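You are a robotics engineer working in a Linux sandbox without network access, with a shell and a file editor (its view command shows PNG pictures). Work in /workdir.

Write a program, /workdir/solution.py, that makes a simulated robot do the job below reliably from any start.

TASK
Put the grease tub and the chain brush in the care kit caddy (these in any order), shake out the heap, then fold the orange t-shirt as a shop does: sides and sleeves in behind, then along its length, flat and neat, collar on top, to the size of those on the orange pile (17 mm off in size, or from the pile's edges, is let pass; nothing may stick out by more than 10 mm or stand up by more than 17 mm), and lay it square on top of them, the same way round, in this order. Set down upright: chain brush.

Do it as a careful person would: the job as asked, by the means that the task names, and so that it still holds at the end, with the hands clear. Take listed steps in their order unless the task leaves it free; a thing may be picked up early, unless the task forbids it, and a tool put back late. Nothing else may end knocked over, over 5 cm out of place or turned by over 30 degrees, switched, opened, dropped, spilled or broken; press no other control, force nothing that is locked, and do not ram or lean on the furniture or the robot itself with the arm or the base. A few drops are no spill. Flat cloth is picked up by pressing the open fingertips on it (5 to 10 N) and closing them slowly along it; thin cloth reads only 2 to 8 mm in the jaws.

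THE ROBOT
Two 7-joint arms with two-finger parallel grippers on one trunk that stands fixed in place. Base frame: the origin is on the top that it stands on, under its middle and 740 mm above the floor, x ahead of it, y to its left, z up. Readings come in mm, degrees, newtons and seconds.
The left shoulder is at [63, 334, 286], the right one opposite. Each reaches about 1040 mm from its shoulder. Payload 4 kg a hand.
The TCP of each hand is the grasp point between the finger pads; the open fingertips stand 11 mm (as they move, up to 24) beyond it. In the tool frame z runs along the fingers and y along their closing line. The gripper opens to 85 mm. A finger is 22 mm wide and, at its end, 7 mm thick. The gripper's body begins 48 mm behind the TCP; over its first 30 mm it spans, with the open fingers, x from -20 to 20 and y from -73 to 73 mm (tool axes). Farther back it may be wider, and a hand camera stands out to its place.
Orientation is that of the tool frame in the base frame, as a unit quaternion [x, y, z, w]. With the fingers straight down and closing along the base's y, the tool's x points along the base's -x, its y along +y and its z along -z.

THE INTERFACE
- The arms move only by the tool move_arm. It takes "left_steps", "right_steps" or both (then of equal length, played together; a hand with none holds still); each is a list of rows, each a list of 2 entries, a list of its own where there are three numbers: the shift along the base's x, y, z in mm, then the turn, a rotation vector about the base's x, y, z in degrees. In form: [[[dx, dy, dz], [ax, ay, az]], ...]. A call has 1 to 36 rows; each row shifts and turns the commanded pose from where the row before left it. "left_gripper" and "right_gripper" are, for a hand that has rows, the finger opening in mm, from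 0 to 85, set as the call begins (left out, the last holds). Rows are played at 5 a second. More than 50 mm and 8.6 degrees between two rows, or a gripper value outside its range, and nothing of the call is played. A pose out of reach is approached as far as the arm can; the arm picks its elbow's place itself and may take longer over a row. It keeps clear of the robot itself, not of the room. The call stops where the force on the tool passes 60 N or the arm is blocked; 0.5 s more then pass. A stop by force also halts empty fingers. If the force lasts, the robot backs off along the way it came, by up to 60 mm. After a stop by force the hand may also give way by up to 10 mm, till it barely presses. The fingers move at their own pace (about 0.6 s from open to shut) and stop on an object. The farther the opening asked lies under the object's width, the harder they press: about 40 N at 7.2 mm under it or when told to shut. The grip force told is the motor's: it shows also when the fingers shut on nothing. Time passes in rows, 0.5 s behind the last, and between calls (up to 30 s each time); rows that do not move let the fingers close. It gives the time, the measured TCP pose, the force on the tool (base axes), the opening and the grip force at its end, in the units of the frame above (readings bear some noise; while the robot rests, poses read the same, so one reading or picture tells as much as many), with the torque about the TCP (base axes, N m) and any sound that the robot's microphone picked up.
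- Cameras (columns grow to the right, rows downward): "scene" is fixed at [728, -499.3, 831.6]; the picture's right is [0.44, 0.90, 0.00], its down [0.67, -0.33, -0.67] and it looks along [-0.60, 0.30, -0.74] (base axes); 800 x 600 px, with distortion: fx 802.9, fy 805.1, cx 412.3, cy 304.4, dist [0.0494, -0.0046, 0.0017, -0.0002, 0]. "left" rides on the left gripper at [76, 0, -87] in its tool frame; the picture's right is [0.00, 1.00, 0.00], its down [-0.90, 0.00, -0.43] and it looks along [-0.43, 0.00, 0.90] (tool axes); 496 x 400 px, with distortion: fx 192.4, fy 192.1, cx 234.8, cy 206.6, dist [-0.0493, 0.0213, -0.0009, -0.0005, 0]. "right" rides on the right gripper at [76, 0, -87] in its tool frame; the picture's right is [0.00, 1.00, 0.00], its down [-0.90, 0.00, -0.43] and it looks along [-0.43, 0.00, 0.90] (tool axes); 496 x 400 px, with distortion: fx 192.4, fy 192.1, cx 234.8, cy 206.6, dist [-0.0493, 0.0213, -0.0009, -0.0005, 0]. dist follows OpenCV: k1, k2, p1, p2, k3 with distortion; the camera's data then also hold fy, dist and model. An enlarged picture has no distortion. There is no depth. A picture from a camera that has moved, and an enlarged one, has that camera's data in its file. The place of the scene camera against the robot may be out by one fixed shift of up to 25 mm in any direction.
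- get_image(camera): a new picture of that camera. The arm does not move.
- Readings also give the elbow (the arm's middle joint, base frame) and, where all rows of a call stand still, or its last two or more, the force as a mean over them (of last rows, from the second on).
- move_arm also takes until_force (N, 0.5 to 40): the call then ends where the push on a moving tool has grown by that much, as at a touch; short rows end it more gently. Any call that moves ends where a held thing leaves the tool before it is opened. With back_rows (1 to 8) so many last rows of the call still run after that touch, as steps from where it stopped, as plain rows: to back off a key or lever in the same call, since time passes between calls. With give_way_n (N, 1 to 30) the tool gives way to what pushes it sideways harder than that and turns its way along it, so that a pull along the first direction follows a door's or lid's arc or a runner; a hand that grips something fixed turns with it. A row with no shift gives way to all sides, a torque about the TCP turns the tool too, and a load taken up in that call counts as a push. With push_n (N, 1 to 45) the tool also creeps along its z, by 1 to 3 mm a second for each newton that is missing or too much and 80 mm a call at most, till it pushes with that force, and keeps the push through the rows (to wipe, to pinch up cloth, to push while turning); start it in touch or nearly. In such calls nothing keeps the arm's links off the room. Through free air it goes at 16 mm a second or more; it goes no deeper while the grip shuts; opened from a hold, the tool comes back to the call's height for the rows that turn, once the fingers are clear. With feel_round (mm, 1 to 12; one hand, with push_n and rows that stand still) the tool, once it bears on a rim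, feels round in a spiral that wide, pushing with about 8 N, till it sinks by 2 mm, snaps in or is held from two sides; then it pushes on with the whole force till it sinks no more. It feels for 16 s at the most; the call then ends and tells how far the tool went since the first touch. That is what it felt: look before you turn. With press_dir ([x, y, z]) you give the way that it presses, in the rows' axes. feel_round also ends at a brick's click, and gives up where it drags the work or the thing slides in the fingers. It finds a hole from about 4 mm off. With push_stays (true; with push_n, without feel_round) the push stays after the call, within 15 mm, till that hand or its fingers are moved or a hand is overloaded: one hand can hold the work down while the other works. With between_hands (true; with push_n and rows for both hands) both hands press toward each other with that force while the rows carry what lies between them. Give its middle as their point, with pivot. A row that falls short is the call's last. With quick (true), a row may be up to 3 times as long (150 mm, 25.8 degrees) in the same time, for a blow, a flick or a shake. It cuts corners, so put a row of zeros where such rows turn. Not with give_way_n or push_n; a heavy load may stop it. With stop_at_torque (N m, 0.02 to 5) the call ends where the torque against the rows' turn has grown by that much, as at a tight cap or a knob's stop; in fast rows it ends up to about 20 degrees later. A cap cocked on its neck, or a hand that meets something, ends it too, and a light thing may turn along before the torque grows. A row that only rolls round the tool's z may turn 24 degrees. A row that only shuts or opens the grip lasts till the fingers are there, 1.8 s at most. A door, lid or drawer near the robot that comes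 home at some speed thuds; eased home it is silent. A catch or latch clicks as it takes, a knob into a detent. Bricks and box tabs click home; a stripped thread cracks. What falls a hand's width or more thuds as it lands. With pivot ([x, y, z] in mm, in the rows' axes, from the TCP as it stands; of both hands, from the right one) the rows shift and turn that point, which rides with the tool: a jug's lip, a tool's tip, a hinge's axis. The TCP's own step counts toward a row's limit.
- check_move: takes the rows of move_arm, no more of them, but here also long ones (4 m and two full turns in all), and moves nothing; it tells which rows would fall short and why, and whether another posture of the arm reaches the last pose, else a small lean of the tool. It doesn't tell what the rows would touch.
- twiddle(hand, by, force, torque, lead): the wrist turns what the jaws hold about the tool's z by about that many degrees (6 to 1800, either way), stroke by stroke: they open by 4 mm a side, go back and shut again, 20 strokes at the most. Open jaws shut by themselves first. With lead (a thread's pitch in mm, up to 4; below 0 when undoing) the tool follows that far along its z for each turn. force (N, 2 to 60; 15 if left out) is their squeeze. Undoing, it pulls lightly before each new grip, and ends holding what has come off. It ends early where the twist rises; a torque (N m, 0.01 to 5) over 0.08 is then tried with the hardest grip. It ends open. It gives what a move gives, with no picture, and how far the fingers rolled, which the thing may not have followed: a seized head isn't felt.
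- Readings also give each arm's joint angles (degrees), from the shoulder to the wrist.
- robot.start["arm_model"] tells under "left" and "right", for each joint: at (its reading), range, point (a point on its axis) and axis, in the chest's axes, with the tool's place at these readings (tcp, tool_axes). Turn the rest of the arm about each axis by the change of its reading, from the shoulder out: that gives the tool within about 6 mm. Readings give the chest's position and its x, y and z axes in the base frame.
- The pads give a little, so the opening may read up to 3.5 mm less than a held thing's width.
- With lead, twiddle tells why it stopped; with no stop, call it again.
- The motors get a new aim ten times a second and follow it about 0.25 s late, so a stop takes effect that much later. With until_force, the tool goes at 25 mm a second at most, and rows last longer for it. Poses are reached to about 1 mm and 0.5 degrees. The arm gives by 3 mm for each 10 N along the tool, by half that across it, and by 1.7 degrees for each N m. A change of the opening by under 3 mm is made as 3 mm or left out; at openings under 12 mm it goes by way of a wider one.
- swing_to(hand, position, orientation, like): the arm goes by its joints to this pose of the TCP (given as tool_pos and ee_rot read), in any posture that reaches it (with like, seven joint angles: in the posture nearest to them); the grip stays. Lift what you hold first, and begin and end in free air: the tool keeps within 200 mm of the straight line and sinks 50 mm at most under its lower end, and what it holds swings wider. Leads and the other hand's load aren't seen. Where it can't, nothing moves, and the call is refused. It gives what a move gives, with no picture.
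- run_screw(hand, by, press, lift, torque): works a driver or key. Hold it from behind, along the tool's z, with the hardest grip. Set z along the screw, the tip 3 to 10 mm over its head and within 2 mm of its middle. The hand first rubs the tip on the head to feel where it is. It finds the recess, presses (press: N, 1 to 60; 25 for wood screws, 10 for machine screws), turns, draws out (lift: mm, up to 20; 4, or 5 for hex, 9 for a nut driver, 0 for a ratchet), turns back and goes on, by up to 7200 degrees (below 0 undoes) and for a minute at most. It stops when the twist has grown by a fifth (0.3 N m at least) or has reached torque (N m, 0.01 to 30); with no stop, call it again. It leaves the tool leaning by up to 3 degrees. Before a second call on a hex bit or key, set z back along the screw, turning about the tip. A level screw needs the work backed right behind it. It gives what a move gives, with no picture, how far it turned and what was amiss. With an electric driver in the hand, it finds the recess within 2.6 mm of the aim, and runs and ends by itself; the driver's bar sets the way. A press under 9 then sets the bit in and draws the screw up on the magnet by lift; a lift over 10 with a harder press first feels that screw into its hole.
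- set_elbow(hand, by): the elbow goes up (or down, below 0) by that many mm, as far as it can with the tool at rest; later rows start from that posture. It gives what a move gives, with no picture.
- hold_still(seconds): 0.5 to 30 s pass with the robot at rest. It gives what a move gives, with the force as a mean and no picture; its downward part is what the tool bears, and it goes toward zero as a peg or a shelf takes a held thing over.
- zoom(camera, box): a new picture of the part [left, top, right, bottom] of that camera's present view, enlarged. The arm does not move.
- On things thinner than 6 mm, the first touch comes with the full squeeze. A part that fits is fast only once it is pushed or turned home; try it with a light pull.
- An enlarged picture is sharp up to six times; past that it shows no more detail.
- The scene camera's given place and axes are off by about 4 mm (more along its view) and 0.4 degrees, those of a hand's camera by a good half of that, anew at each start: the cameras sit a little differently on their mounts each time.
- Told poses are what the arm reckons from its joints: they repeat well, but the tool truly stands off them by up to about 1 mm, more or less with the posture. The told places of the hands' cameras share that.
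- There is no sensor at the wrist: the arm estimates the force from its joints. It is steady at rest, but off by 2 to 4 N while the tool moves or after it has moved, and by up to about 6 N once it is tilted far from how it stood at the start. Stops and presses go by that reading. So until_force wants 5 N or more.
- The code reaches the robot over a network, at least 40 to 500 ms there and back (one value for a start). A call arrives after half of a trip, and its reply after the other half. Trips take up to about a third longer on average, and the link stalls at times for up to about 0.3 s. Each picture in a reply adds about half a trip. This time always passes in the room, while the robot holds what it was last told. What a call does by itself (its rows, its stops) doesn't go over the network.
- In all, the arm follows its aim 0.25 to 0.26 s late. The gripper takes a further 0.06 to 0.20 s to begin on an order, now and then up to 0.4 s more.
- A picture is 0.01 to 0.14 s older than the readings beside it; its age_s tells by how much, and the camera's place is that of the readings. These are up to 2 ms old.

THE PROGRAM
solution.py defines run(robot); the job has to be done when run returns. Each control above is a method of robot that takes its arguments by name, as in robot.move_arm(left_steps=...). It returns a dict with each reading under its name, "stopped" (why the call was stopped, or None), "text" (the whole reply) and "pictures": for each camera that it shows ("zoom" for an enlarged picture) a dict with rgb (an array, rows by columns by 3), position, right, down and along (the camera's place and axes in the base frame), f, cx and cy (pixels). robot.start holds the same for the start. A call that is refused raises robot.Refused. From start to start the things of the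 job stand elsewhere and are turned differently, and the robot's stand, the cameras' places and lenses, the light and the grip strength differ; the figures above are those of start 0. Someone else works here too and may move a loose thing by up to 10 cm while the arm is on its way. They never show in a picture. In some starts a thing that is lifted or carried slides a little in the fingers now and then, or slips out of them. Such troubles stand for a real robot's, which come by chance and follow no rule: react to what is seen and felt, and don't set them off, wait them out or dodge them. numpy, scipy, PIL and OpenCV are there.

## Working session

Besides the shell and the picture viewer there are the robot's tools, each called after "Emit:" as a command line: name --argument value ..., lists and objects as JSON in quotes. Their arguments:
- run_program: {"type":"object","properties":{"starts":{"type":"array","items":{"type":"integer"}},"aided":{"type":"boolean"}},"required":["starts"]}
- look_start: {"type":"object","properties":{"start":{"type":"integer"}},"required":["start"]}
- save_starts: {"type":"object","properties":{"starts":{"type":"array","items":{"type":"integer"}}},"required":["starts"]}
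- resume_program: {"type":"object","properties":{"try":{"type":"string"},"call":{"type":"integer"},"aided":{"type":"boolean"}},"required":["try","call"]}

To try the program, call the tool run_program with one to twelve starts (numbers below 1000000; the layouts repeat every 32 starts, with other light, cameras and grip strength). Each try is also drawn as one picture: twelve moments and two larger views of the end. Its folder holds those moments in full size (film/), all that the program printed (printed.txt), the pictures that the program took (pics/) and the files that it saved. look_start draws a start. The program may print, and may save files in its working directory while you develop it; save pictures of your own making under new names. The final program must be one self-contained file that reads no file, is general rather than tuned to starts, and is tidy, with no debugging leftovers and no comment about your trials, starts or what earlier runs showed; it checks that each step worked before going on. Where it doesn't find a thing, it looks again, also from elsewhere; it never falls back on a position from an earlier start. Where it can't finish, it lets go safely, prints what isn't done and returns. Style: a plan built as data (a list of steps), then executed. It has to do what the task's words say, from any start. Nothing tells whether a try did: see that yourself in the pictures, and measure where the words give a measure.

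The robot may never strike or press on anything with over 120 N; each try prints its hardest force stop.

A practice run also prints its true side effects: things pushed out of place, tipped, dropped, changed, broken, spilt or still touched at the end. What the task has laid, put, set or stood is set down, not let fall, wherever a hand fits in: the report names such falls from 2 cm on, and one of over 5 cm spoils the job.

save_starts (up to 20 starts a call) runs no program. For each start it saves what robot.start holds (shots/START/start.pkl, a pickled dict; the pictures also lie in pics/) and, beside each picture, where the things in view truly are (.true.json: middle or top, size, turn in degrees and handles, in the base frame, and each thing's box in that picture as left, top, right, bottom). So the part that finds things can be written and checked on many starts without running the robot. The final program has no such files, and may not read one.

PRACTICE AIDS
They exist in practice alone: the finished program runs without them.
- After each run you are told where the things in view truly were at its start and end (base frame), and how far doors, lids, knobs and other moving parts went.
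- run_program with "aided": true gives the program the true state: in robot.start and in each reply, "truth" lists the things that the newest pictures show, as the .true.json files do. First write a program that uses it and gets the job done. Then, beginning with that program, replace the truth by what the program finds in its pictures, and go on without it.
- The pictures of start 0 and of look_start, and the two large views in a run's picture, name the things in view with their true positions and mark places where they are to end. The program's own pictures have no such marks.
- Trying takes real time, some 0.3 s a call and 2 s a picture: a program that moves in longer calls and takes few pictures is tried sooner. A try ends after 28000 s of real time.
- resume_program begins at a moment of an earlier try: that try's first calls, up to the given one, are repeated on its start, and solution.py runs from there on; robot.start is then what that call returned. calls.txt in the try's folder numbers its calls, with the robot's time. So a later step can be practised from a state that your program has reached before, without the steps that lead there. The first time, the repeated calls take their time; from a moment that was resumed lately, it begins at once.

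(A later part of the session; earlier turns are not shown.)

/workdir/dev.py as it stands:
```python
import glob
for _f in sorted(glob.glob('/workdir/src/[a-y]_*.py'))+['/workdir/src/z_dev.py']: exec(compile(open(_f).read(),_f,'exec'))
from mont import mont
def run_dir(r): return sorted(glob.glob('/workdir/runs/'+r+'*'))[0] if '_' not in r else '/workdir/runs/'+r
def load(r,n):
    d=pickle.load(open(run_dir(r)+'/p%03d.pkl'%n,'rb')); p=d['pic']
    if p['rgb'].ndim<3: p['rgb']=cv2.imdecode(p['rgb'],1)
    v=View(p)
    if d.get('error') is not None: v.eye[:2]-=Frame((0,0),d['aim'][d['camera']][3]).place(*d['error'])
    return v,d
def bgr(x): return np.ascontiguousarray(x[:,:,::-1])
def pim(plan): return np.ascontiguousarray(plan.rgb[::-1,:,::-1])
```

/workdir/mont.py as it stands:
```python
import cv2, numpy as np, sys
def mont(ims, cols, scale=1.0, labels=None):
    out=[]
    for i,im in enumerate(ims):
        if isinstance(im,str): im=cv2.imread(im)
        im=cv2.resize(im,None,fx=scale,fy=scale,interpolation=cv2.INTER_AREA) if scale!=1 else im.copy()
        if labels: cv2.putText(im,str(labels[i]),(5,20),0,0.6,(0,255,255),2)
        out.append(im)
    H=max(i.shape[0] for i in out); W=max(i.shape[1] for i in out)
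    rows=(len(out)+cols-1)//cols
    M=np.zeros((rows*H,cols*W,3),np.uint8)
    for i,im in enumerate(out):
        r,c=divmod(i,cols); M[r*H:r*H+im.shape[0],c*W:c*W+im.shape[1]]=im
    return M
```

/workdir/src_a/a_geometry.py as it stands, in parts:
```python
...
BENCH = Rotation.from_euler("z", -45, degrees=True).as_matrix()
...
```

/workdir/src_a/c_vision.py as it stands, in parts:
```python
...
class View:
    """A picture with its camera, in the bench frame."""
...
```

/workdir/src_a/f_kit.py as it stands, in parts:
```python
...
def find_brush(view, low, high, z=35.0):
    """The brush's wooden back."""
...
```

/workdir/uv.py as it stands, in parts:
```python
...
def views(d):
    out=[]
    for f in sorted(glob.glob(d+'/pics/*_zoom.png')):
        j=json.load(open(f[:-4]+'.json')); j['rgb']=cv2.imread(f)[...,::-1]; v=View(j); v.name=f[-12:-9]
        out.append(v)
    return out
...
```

```bash
cd /workdir; cat > truth_071.json <<'E'
{"155":[-151,99,-49,-66,160],"124":[-227,180,-57,-140,232],"125":[-218,146,-57,-121,192],"126":[-208,177,-26,-160,268],"127":[-208,206,-54,-132,258],"128":[-240,292,-61,-149,348],"129":[-183,82,-52,-100,137],"130":[-156,198,-69,-62,246],"132":[-232,122,-42,-165,193],"133":[-210,103,-45,-120,167],"134":[-160,225,-34,-88,300]}
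E
python3 uv.py 071; cat src/f_kit.py
```

```text
155 341 x  -80.. 97 ( -86.. 99) y -103(-105)..116 len 221 top 31 med 24 neck [-10. 104.] sets 6
124 346 x  -82.. 99 ( -84..103) y -114(-118)..104 len 222 top 30 med 23 neck [ -4. 101.] sets 5
125 287 x  -88.. 97 ( -89..102) y -111(-113)..113 len 226 top 25 med 21 neck [-14. 106.] sets 3
126 362 x  -87.. 91 ( -92.. 98) y -112(-113)..116 len 229 top 32 med 26 neck [ -3. 103.] sets 5
127 389 x  -86.. 96 ( -90..100) y -114(-118)..106 len 224 top 33 med 27 neck [-3. 92.] sets 7
128 339 x  -84.. 92 ( -89.. 94) y -102(-106)..110 len 216 top 27 med 20 neck [  5. 107.] sets 4
129 311 x  -86.. 98 ( -90..104) y -115(-117)..110 len 227 top 29 med 21 neck [-8. 99.] sets 4
130 341 x  -90.. 98 ( -93..102) y  -98(-102)..114 len 216 top 30 med 20 neck [ 11. 105.] sets 4
132 322 x  -88.. 94 ( -92.. 97) y -112(-114)..107 len 221 top 28 med 21 neck [-2. 98.] sets 3
133 382 x  -92.. 90 ( -99.. 95) y  -88( -91)..123 len 214 top 31 med 21 neck [-18. 109.] sets 8
134 436 x  -76.. 95 ( -83.. 97) y -108(-109)..109 len 218 top 34 med 27 neck [-18. 102.] sets 13


# ---------------------------------------------------------------------------------------------
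# Finding the care kit
# ---------------------------------------------------------------------------------------------
CADDY_SIZE, CADDY_RIM, TRAY_OFFSET, TRAY_HALF, TRAY_FLOOR = (180.0, 268.0), 22.0, -44.0, 85.0, 4.0
BENCH_EDGE = -250.0


def balanced(plan):
    """The plan's colours as shares of the bench top's grey."""
    rgb = cv2.GaussianBlur(plan.rgb, (0, 0), 0.8).astype(np.float32) + 1
    plain = rgb[plan.seen & (rgb.min(2) > 0.7 * rgb.max(2)) & (rgb[..., 1] < 1.09 * rgb.mean(2))]
    level = plain.sum(1)
    low, high = np.percentile(level, [70, 92])
    return rgb / np.median(plain[(level >= low) & (level <= high)], 0)


def seen_at(plan, image, offset):
    """What each place of a plan finds in an image, so far away from itself."""
    shift = np.column_stack([np.eye(2), -np.asarray(offset) / plan.scale])
    return cv2.warpAffine(image, shift, image.shape[::-1], borderMode=cv2.BORDER_REPLICATE)


def summit(plan, score):
    peak = plan.grid.reshape(-1, 2)[np.argmax(score)]
    return plan.grid[(score >= 0.9 * score.max()) & (norm(plan.grid - peak) < 8)].mean(0)


def boxes(plan, mask, least):
    """Middle, direction of the long side, width and length of each patch."""
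    for part in blobs(mask & plan.seen & (plan.grid[..., 1] > BENCH_EDGE), least):
        centre, (a, b), angle = cv2.minAreaRect(plan.grid[part].astype(np.float32))
        yield Frame(centre, (angle + 90 * (b > a)) % 180), min(a, b), max(a, b), part


def best_box(plan, mask, size, tolerance):
    found = [(np.hypot(width - size[0], length - size[1]), frame)
             for frame, width, length, _ in boxes(plan, mask, 0.4 * size[0] * size[1])]
    misfit, frame = min(found, key=lambda item: item[0], default=(np.inf, None))
    return frame if misfit < tolerance else None


def find_caddy(view, low, high):
    """The caddy: a box of its size that is darker than the bench on all four sides."""
    plan = view.plan(low, high, CADDY_RIM, 2)
    grey = np.log(cv2.GaussianBlur(plan.rgb, (0, 0), 0.7).max(2) + 10.0).astype(np.float32)
    best, found = 0.08, None
    for angle in range(60, 121, 3):
        sides = []
        for turn, reach, length in ((0, *CADDY_SIZE[::-1]), (90, *CADDY_SIZE), (180, *CADDY_SIZE[::-1]), (270, *CADDY_SIZE)):
            out = toward(angle + turn)
            step = np.clip(seen_at(plan, grey, 6 * out) - seen_at(plan, grey, -4 * out), -0.2, 0.5)
            sides.append(np.mean([seen_at(plan, step, reach / 2 * out + share * length * left_of(out))
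                                  for share in np.linspace(-0.45, 0.45, 10)], 0))
        score = (np.min(sides, 0) + np.mean(sides, 0)) / 2 * (np.min(sides, 0) > 0.04)
        if score.max() > best:
            best, found = score.max(), Frame(summit(plan, score), angle)
    log("caddy", round(best, 2)) #DEV
    return found


def find_brush(view, low, high, z=35.0):
    """The brush's wooden back."""
    plan = view.plan(low, high, z)
    colour = balanced(plan)
    r, g, b = cv2.split(colour)
    hue = (g - b) / np.maximum(r - b, 0.01)
    wood = opened((r - b > 0.22 * r) & (r > 0.35) & (hue > 0.3) & (hue < 0.74), 3)
    for part in blobs(wood, 500):
        wood[part] = r[part] > 0.82 * np.percentile(r[part], 70)
    return best_box(plan, opened(wood, 2), (20, 60), 16)


def find_toppled_brush(view, low, high):
    """The brush as it lies on its side; the frame's x runs from its dark bristles to its back."""
    back = find_brush(view, low, high, 12.0)
    if back is None:
        return None
    plan = view.plan(low, high, 18.0)
    x, y = np.meshgrid(np.arange(14, 25), np.arange(-22, 23))
    left, right = (np.median(plan.sample(plan.rgb.max(2), back.place(side * x, y))) for side in (1, -1))
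    turned = Frame(back.origin, back.angle + 180 * (left < right))
    return Frame(turned.place(-11, 0), turned.angle) if min(left, right) < 0.8 * max(left, right) else None


def find_tub(view, low, high, z=38.0):
    """The tub's lid: a round white patch that is brighter than all round it."""
    plan = view.plan(low, high, z)
    colour = balanced(plan)
    white = cv2.GaussianBlur(closed_grey(colour.min(2), 3), (0, 0), 0.8)
    steps = [np.clip(seen_at(plan, white, 17 * toward(angle)) - seen_at(plan, white, 23.5 * toward(angle)), -0.1, 0.25)
             for angle in range(0, 360, 15)]
    roundness = (np.mean(steps, 0) + np.percentile(steps, 25, axis=0)) / 2
    lettered = cv2.blur(np.clip(colour[..., 0] - colour[..., 1:].max(2), 0, 0.15), (21, 21)) > 0.004
    score = roundness * (1 + lettered) * (cv2.erode(white, disc(14)) > 0.8) * plan.seen * (plan.grid[..., 1] > BENCH_EDGE)
    DEV["tub"] = (score.max(), score[norm(plan.grid - summit(plan, score)) > 25].max()) #DEV
    return Frame(summit(plan, score), 90) if score.max() > 0.15 else None


def find_bottles(view, low, high):
    """Middles and heights of the green and blue bottles and their caps."""
    plan = view.plan(low, high, 20)
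    r, g, b = cv2.split(balanced(plan))
    strong = np.maximum(g, b)
    vivid = opened((strong - r > 0.5 * strong) & (strong - r > 0.17) | (strong - r > 0.24), 2)
    for _, width, length, part in boxes(plan, closed(vivid, 3), 80):
        if length < 90:
            tall = width > 25
            seen = view.project([*plan.grid[part].mean(0), plan.z])
            yield view.on_level(seen, 58 if tall else 18)[0], 98 if tall else 20


# ---------------------------------------------------------------------------------------------
# Putting things in the caddy
# ---------------------------------------------------------------------------------------------
KIT_AREA = ((220.0, BENCH_EDGE), (780.0, 200.0))
TUB = {"name": "grease tub", "find": find_tub, "size": (40, 40, 38), "turns": range(0, 360, 15), "levels": (12, 18, 24),
       "spot": (-30, 35)}
BRUSH = {"name": "chain brush", "find": find_brush, "size": (20, 60, 36), "turns": (0, 180), "levels": (12, 18, 24),
         "spot": (25, -30)}
TOPPLED_BRUSH = {**BRUSH, "find": find_toppled_brush, "size": (36, 60, 20), "levels": (10,)}


def bottle_rods(centre, height):
    if height < 50:
        return [upright_rod(centre, height, 9)]
    return [upright_rod(centre, 0.7 * height, 17), upright_rod(centre, height, 6)]


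def caddy_rods(caddy):
    half = np.array(CADDY_SIZE) / 2 - 4
    corners = caddy.place(half[0] * np.array([-1, 1, 1, -1, -1]), half[1] * np.array([-1, -1, 1, 1, -1]))
    return [[*a, CADDY_RIM - 5, *b, CADDY_RIM - 5, 5] for a, b in zip(corners, corners[1:])]


def thing_rods(thing, frame):
    width, length, height = thing["size"]
    ends = frame.place(0, np.array([-1, 1]) * (length - width + 1) / 2)
    return [[*ends[0], z, *ends[1], z, width / 2 + 2] for z in (width / 2, height - width / 3)]


def look_over_kit(job):
    """Finds the caddy, the bottles and the things that belong in the caddy."""
    arms = job.arms
    for centre, height, yaw in (((490, -40), 470, 90), ((540, -60), 430, 60), ((450, -20), 500, 110)):
        risen = moved(arms.aim["right"][:4], up=max(150 - arms.aim["right"][2], 0))
        arms.travel({"right": [risen, viewpoint(centre, height, yaw)]})
        arms.untwist("right")
        view = close_view(arms, "right", *KIT_AREA, CADDY_RIM)
        caddy = find_caddy(view, *KIT_AREA)
        bottles = list(find_bottles(view, *KIT_AREA))
        places = {thing["name"]: thing["find"](view, *KIT_AREA) for thing in (TUB, BRUSH)}
        if caddy and all(places.values()):
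            job.caddy, job.bottles, job.places = caddy, bottles, places
            return
    raise Trouble("the caddy, the tub or the brush is not in view")


def kit_rods(job, but=None):
    rods = caddy_rods(job.caddy) + [rod for bottle in job.bottles for rod in bottle_rods(*bottle)]
    return np.array(rods + [rod for thing in (TUB, BRUSH) if thing["name"] != but
                            for rod in thing_rods(thing, job.places[thing["name"]])])


def in_tray(job, frame):
    return np.all(np.abs(job.caddy.own(frame.origin) - [0, TRAY_OFFSET]) < TRAY_HALF - 15)


def backed_off(q, by):
    """The pose drawn back along the fingers."""
    back = np.array(q, float)
    back[..., :3] -= by * tool_axes(q)[..., 2]
    return back


def choose_grasp(arms, thing, frame, opening):
    """The clearest way to take a standing thing by its sides."""
    yaws = [in_range("right", frame.origin, frame.angle + turn) for turn in thing["turns"]]
    poses = np.vstack([with_leans([*frame.origin, z, yaw]) for yaw in yaws for z in thing["levels"]])
    sideways = np.abs(np.sum(poses[:, 4:] * left_of(toward(poses[:, 3])).T, 1))
    cost = sum(arms.strain("right", backed_off(poses, by), opening, 0, arms.other_arm("right")) for by in (0, 30)) / 2
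    cost += 3 * sideways + 0.8 * poses[:, 2] + 0.04 * np.abs(poses[:, 3] - arms.aim["right"][3])
    return poses[np.argmin(cost)]


def approach(arms, grasp, opening):
    """Brings the open right hand to a place straight behind a grasp."""
    above = backed_off(grasp, 170)
    arms.travel({"right": [[*arms.aim["right"][:3], above[3]], moved(above[:4], up=60)]}, grip=opening)
    arms.go({"right": above})
    arms.untwist("right")
    arms.go({"right": backed_off(grasp, 80)})


def hover_over(job, thing):
    """Brings the open hand over a thing, until a last look shows it still in place. Gives the grasp and what was seen."""
    arms, frame, opening = job.arms, job.places[thing["name"]], thing["size"][0] + 20
    for _ in range(4):
        grasp = choose_grasp(arms, thing, frame, opening)
        approach(arms, grasp, opening)
        area = frame.origin - 130, frame.origin + 130
        seen = thing["find"](arms.look("right"), *area)
        log("hover", thing["name"], grasp.round(), seen and (seen.origin - frame.origin).round(1)) #DEV
        if seen is None:
            raise Trouble("the %s is no longer where it was seen" % thing["name"])
        shift, turn = seen.origin - frame.origin, wrap(2 * (seen.angle - frame.angle)) / 2
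        if norm(shift) < 9 and abs(turn) < 10:
            return moved(grasp, shift), seen
        frame = seen
    raise Trouble("the %s does not stay in place" % thing["name"])


def carrying_height(job, thing, start, end):
    """How high a thing has to be lifted to pass over all that stands on its way."""
    way = np.linspace(start, end, 30)
    tops = [rod[5] + rod[6] for rod in kit_rods(job, thing["name"])
            if norm(way[:, None] - np.linspace(rod[:2], rod[3:5], 20)).min() < rod[6] + thing["size"][1] / 2 + 4]
    return max(tops + [CADDY_RIM]) + 12


def carry(job, thing, width, grasp, release):
    """Takes a thing with the right hand at one pose, and sets it down at another."""
    arms, opening = job.arms, job.arms.opening["right"]
    if arms.go({"right": [backed_off(grasp, 45), grasp]}, step=5, until_force=7):
        raise Trouble("the fingers met something on their way to the %s" % thing["name"])
    arms.grip(["right"], width - 7, rows=3)
    if abs(arms.gap("right") - width) > 5:
        raise Trouble("the %s is not in the jaws" % thing["name"])
    height = carrying_height(job, thing, grasp[:2], release[:2])
    lifted, over = moved(grasp, up=height), moved(release, up=height - TRAY_FLOOR)
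    arms.go({"right": [lifted, lifted, over, over]}, step=35)
    arms.go({"right": moved(release, up=-4)}, step=5, until_force=7)
    arms.grip(["right"], opening)
    arms.go({"right": backed_off(arms.aim["right"], 110)})


def stow(job, thing):
    """Stands a thing in the caddy's tray, and looks whether it is there."""
    if in_tray(job, job.places[thing["name"]]):
        return
    job.arms.things = kit_rods(job, thing["name"])
    grasp = hover_over(job, thing)[0]
    spot = job.caddy.place(thing["spot"][0], thing["spot"][1] + TRAY_OFFSET)
    carry(job, thing, thing["size"][0], grasp, moved(grasp, spot - grasp[:2], TRAY_FLOOR))
    look_over_kit(job)
    if not in_tray(job, job.places[thing["name"]]):
        raise Trouble("the %s is not in the caddy" % thing["name"])


def brush_stands(job):
    """Tells from two views how high the brush's back is. Of a toppled brush, the place is noted anew."""
    arms, centre = job.arms, job.places[BRUSH["name"]].origin
    area, level, views = (centre - 90, centre + 90), 22.0 + TRAY_FLOOR * in_tray(job, Frame(centre, 0)), []
    for offset in (110, -50):
        arms.travel({"right": viewpoint((max(centre[0], 460), centre[1] + offset), 310, 90)})
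        views.append(close_view(arms, "right", *area, level))
    seen = [find_brush(view, *area, level) for view in views]
    if not all(seen) or norm(seen[1].origin - seen[0].origin) > 15:
        raise Trouble("the chain brush is no longer where it was seen")
    base, shift = views[1].eye[:2] - views[0].eye[:2], seen[1].origin - seen[0].origin
    low = shift @ base / (base @ base) * (views[0].eye[2] - level) > -2.5
    log("brush below", round(shift @ base / (base @ base) * (views[0].eye[2] - level), 1), shift.round(1), find_toppled_brush(views[1], *area) is not None) #DEV
    toppled = low and find_toppled_brush(views[1], *area)
    if toppled:
        job.places[BRUSH["name"]] = toppled
    return not toppled


def righting_poses(job):
    """The clearest way to right the brush in the tray: how it should lie, where to take it by its ends with the hand
    tilted one way, and where to set it down with the hand tilted the other way."""
    arms, ways = job.arms, []
    for x, y in ((25, -30), (0, -35), (30, 0), (0, 0), (-20, -30), (20, 25)):
        for angle in range(0, 360, 15):
            lying = Frame(job.caddy.place(x, y + TRAY_OFFSET), angle)
            for turn in (90, -90):
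                yaw = in_range("right", lying.origin, angle + turn)
                ways.append((lying, np.array([*lying.place(4, 0), TRAY_FLOOR + 10, yaw, *(-45 * lying.across)]),
                             np.array([*lying.origin, TRAY_FLOOR + 22, yaw, *(45 * lying.across)])))
    takes, releases = (np.array([way[k] for way in ways]) for k in (1, 2))
    stages = [backed_off(poses, by) for poses in (takes, releases, takes * [1, 1, 1, 1, 0, 0]) for by in (0, 50, 150)]
    cost = sum(arms.strain("right", poses, 76, 0, arms.other_arm("right")) for poses in stages)
    log("righting cost", np.sort(cost)[:3].round() - 135, takes[np.argmin(cost)].round()) #DEV
    return ways[np.argmin(cost)]


def right_brush(job):
    """Stands the brush up if it has toppled: lays it the right way round in the tray, and turns it upright there."""
    arms = job.arms
    arms.things = kit_rods(job, BRUSH["name"])
    if brush_stands(job):
        return
    lying, take, release = righting_poses(job)
    grasp, seen = hover_over(job, TOPPLED_BRUSH)
    yaw = in_range("right", lying.origin, lying.angle + 180 * (abs(wrap(seen.angle - grasp[3])) > 90))
    lean = Frame((0, 0), yaw).place(*Frame((0, 0), grasp[3]).own(grasp[4:]))
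    carry(job, TOPPLED_BRUSH, 36, grasp, np.array([*lying.origin, grasp[2] + TRAY_FLOOR, yaw, *lean]))
    approach(arms, take, 76)
    carry(job, TOPPLED_BRUSH, 60, take, release)
    look_over_kit(job)
    if not brush_stands(job):
        raise Trouble("the chain brush still lies on its side")
```

View /workdir/v/a.png

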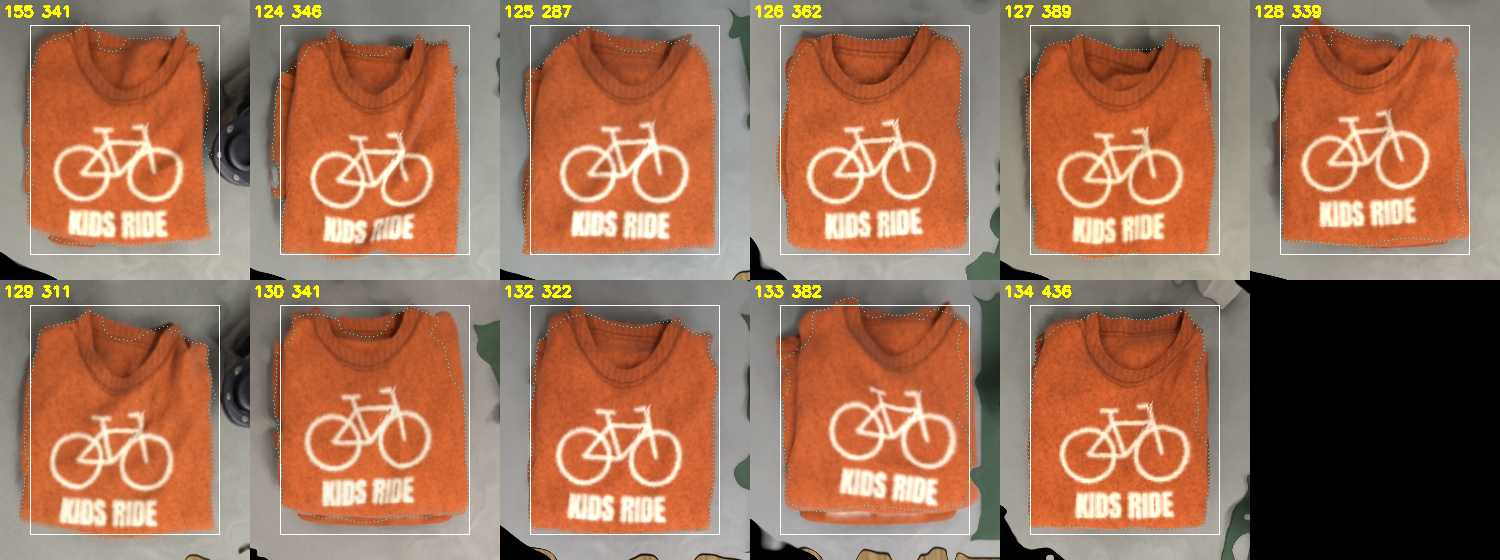

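```bash
cd /workdir; (python3 uw.py 071 133 134 130 128 155 | cut -c1-100 > /tmp/o1; ) & python3 uv.py 071 133 134 130 | cut -c1-80; wait; cat /tmp/o1
```

```text
130 264 x  -87.. 94 ( -95.. 98) y -100(-105)..104 len 209 top 42 med 26 neck [ 1
130 289 x  -86.. 96 ( -94..100) y -100(-104).. 97 len 201 top 27 med 20 neck [ 1
130 305 x  -90.. 97 ( -95..100) y  -99(-104)..107 len 211 top 31 med 20 neck [ 1
130 341 x  -90.. 98 ( -93..102) y  -98(-102)..114 len 216 top 30 med 20 neck [ 1
133 253 x  -82.. 95 ( -87..101) y  -88( -89)..125 len 214 top 42 med 26 neck [-1
133 279 x  -83.. 96 ( -86..102) y  -89( -90)..123 len 213 top 25 med 20 neck [-1
133 293 x  -81.. 97 ( -85..101) y  -88( -89)..123 len 212 top 25 med 20 neck [-1
133 311 x  -81.. 95 ( -85..101) y  -93( -97)..114 len 211 top 24 med 20 neck [-1
133 329 x  -83.. 94 ( -89.. 99) y  -72(-100)..113 len 213 top 28 med 21 neck [-1
133 338 x  -84.. 93 ( -87.. 97) y  -72(-100)..114 len 214 top 28 med 21 neck [-1
133 356 x  -92.. 88 ( -94.. 93) y  -84(-107).. 97 len 204 top 30 med 21 neck [-1
133 382 x  -92.. 90 ( -99.. 95) y  -88( -91)..123 len 214 top 31 med 21 neck [-1
134 264 x  -74.. 94 ( -85.. 95) y -103(-105)..102 len 207 top 46 med 32 neck [-1
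134 290 x  -75.. 93 ( -84.. 96) y -108(-110)..106 len 216 top 40 med 30 neck [-1
134 303 x  -78.. 93 ( -85.. 96) y -108(-109)..111 len 220 top 36 med 27 neck [-1
134 327 x  -74.. 94 ( -84.. 97) y -108(-109)..109 len 218 top 36 med 29 neck [-1
134 344 x  -75.. 95 ( -84.. 97) y -108(-109)..110 len 219 top 34 med 27 neck [-1
134 356 x  -74.. 96 ( -84.. 98) y -108(-109)..110 len 219 top 34 med 26 neck [-1
134 365 x  -76.. 95 ( -84.. 97) y -108(-109)..110 len 219 top 34 med 27 neck [-1
134 378 x  -76.. 94 ( -84.. 97) y -108(-109)..109 len 218 top 34 med 27 neck [-1
134 389 x  -74.. 95 ( -84.. 97) y -108(-109)..110 len 219 top 33 med 26 neck [-1
134 398 x  -75.. 95 ( -84.. 97) y -108(-109)..110 len 219 top 34 med 27 neck [-1
134 413 x  -76.. 95 ( -84.. 97) y -108(-109)..110 len 219 top 35 med 27 neck [-1
134 424 x  -75.. 96 ( -84.. 98) y -108(-109)..109 len 218 top 34 med 27 neck [-1
134 436 x  -76.. 95 ( -83.. 97) y -108(-109)..109 len 218 top 34 med 27 neck [-1
155 cam [0.7 0.9] 1.0 pile middle err [1.2 1.8] 0.6 at [-177.  -37.]
    264 [[-82.0, -105.0], [91.0, 103.0]] h 48.0 30.0 [[31, -76], [1, -56], [-35, -53], [51, -46], [7
    289 [[-80.0, -105.0], [92.0, 97.0]] h 36.0 27.0 [[43, -84], [55, -50], [74, -24], [5, 16], [-64,
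    304 [[-81.0, -105.0], [92.0, 115.0]] h 33.0 25.0 [[70, -49]] eye [-196.  -68.  410.] [-255.  -32
    315 [[-81.0, -105.0], [93.0, 117.0]] h 35.0 27.0 [[47, -77], [72, -51], [74, -15]] eye [-195.  -
    329 [[-80.0, -105.0], [95.0, 116.0]] h 34.0 26.0 [[55, -48]] eye [-196.  -68.  409.] [-256.  -32
    341 [[-80.0, -105.0], [95.0, 116.0]] h 32.0 25.0 [] eye [-194.  -67.  409.] [-256.  -32.  409.] 
128 cam [-2.3  1.4] 1.0 pile middle err [-0.7 -1.4] 0.6 at [-376.   37.]
    287 [[-83.0, -104.0], [90.0, 102.0]] h 48.0 24.0 [[67, -80], [30, -72], [55, -46], [-51, 56], [-
    312 [[-83.0, -108.0], [92.0, 107.0]] h 38.0 21.0 [[-52, 61]] eye [-390.    2.  409.] [-450.   36
    327 [[-86.0, -102.0], [90.0, 114.0]] h 32.0 20.0 [[62, -22]] eye [-389.    2.  409.] [-451.   36
    339 [[-86.0, -102.0], [91.0, 114.0]] h 27.0 20.0 [] eye [-390.    1.  409.] [-450.   36.  409.] 
130 cam [-0.6 -0.4] 1.0 pile middle err [1.1 2.9] -0.2 at [-250.   30.]
    264 [[-88.0, -105.0], [95.0, 104.0]] h 42.0 25.0 [[72, -79], [20, -77], [-21, -53], [47, -53], [
    289 [[-88.0, -106.0], [94.0, 95.0]] h 27.0 20.0 [] eye [-273.   -4.  404.] [-342.   26.  398.] [
    305 [[-91.0, -105.0], [94.0, 104.0]] h 32.0 20.0 [[52, -45]] eye [-261.   -5.  408.] [-331.   29
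    341 [[-91.0, -103.0], [96.0, 111.0]] h 30.0 20.0 [] eye [-270.   -7.  404.] [-335.   22.  398.] 
133 cam [ 2.3 -1.4] 1.0 pile middle err [ 5.5 11.1] 2.6 at [-221.  -76.]
    253 [[-84.0, -100.0], [92.0, 115.0]] h 42.0 25.0 [[-1, -66], [34, -57], [-35, -54], [67, -42], [
    279 [[-85.0, -101.0], [92.0, 113.0]] h 26.0 20.0 [] eye [-245.  -98.  408.] [-305.  -63.  409.] 
    293 [[-84.0, -99.0], [92.0, 115.0]] h 26.0 20.0 [] eye [-246.  -97.  408.] [-306.  -63.  408.] [
    311 [[-85.0, -104.0], [92.0, 104.0]] h 25.0 20.0 [] eye [-245.  -98.  408.] [-306.  -64.  408.] 
    329 [[-86.0, -107.0], [91.0, 99.0]] h 29.0 22.0 [] eye [-245.  -98.  407.] [-306.  -64.  408.] [
    338 [[-86.0, -107.0], [90.0, 100.0]] h 29.0 21.0 [] eye [-253.  -98.  406.] [-305.  -63.  409.] 
    356 [[-92.0, -116.0], [87.0, 89.0]] h 30.0 21.0 [] eye [-245.  -97.  408.] [-306.  -63.  408.] [
    382 [[-94.0, -102.0], [89.0, 112.0]] h 32.0 21.0 [] eye [-245.  -98.  408.] [-306.  -62.  408.] 
134 cam [-1.2  1.7] 1.0 pile middle err [-0.3 -3.6] -0.3 at [-272.   46.]
    264 [[-78.0, -100.0], [92.0, 106.0]] h 47.0 32.0 [[41, -89], [8, -73], [-24, -55], [38, -53], [5
    290 [[-78.0, -105.0], [91.0, 111.0]] h 41.0 30.0 [[-23, -56], [40, -52], [54, -1], [28, 24], [-6
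    303 [[-79.0, -105.0], [91.0, 115.0]] h 37.0 28.0 [[-24, -56], [40, -52], [74, -49], [51, -17], [
    327 [[-78.0, -104.0], [92.0, 114.0]] h 36.0 29.0 [[-62, -76], [-21, -56], [40, -50], [39, -14], 
    344 [[-78.0, -105.0], [93.0, 114.0]] h 35.0 27.0 [[41, -49]] eye [-292.    3.  403.] [-352.   39
    356 [[-76.0, -104.0], [94.0, 115.0]] h 34.0 27.0 [[41, -50]] eye [-292.    4.  403.] [-353.   39
    365 [[-77.0, -104.0], [93.0, 114.0]] h 35.0 27.0 [[41, -50]] eye [-292.    4.  403.] [-352.   40
    378 [[-78.0, -105.0], [93.0, 113.0]] h 35.0 28.0 [[-21, -56], [41, -49], [56, -16]] eye [-291.  
    389 [[-78.0, -104.0], [93.0, 115.0]] h 33.0 27.0 [[41, -50]] eye [-291.    3.  404.] [-352.   40
    398 [[-78.0, -105.0], [93.0, 114.0]] h 35.0 27.0 [[-20, -56], [41, -50]] eye [-290.    3.  404.]
    413 [[-80.0, -104.0], [93.0, 114.0]] h 36.0 28.0 [[-22, -56], [41, -50]] eye [-292.    5.  404.]
    424 [[-78.0, -104.0], [94.0, 114.0]] h 35.0 28.0 [[-21, -56], [40, -50]] eye [-292.    4.  404.]
    436 [[-78.0, -104.0], [93.0, 114.0]] h 35.0 28.0 [[41, -49]] eye [-293.    5.  403.] [-353.   40
```

```bash
cd /workdir; cat > uz.py <<'E'
from dev import *
import json,sys
d='runs/'+sys.argv[1]; truth=(BENCH.T@[float(sys.argv[2]),float(sys.argv[3]),0])[:2]; ims=[]
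print(truth)
for f in sorted(glob.glob(d+'/pics/*_right.png')+glob.glob(d+'/pics/*_zoom.png'))[:int(sys.argv[4])]:
    j=json.load(open(f[:-4]+'.json')); j['rgb']=cv2.imread(f)[...,::-1]; v=View(j)
    if v.eye[0]<250 or f.endswith('right.png') and v.eye[2]>260: continue
    s=find_brush(v,truth-130,truth+130); print(f[-13:],v.eye.round(),s and ((s.origin-truth).round(1),round(s.angle)))
    if f.endswith('right.png'):
        im=bgr(v.rgb); cv2.putText(im,f[-13:-10],(3,16),0,0.5,(0,255,255),2); ims.append(cv2.resize(im,(372,300)))
n=4; ims=ims[:8]; ims+=[ims[0]*0]*(-len(ims)%n)
cv2.imwrite('v/b.png',np.vstack([np.hstack(ims[i:i+n]) for i in range(0,len(ims),n)]))
E
python3 uz.py 071_start131 191 -322 40
```

```text
[362.74577875 -92.63098834]Traceback (most recent call last):
  File "/workdir/uz.py", line 8, in <module>
    s=find_brush(v,truth-130,truth+130); print(f[-13:],v.eye.round(),s and ((s.origin-truth).round(1),round(s.angle)))
  File "/workdir/src/f_kit.py", line 66, in find_brush
    colour = balanced(plan)
  File "/workdir/src/f_kit.py", line 15, in balanced
    low, high = np.percentile(level, [70, 92])
                ~~~~~~~~~~~~~^^^^^^^^^^^^^^^^^
    return _quantile_unchecked(
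        a, q, axis, out, overwrite_input, method, keepdims, weights)
    return _ureduce(a,
                    func=_quantile_ureduce_func,
    ...<5 lines>...
                    overwrite_input=overwrite_input,
                    method=method)
    r = func(a, **kwargs)
    result = _quantile(arr,
                       quantiles=q,
    ...<2 lines>...
                       out=out,
                       weights=wgt)
    slices_having_nans = np.isnan(arr[-1, ...])
                                  ~~~^^^^^^^^^
IndexError: index -1 is out of bounds for axis 0 with size 0
```

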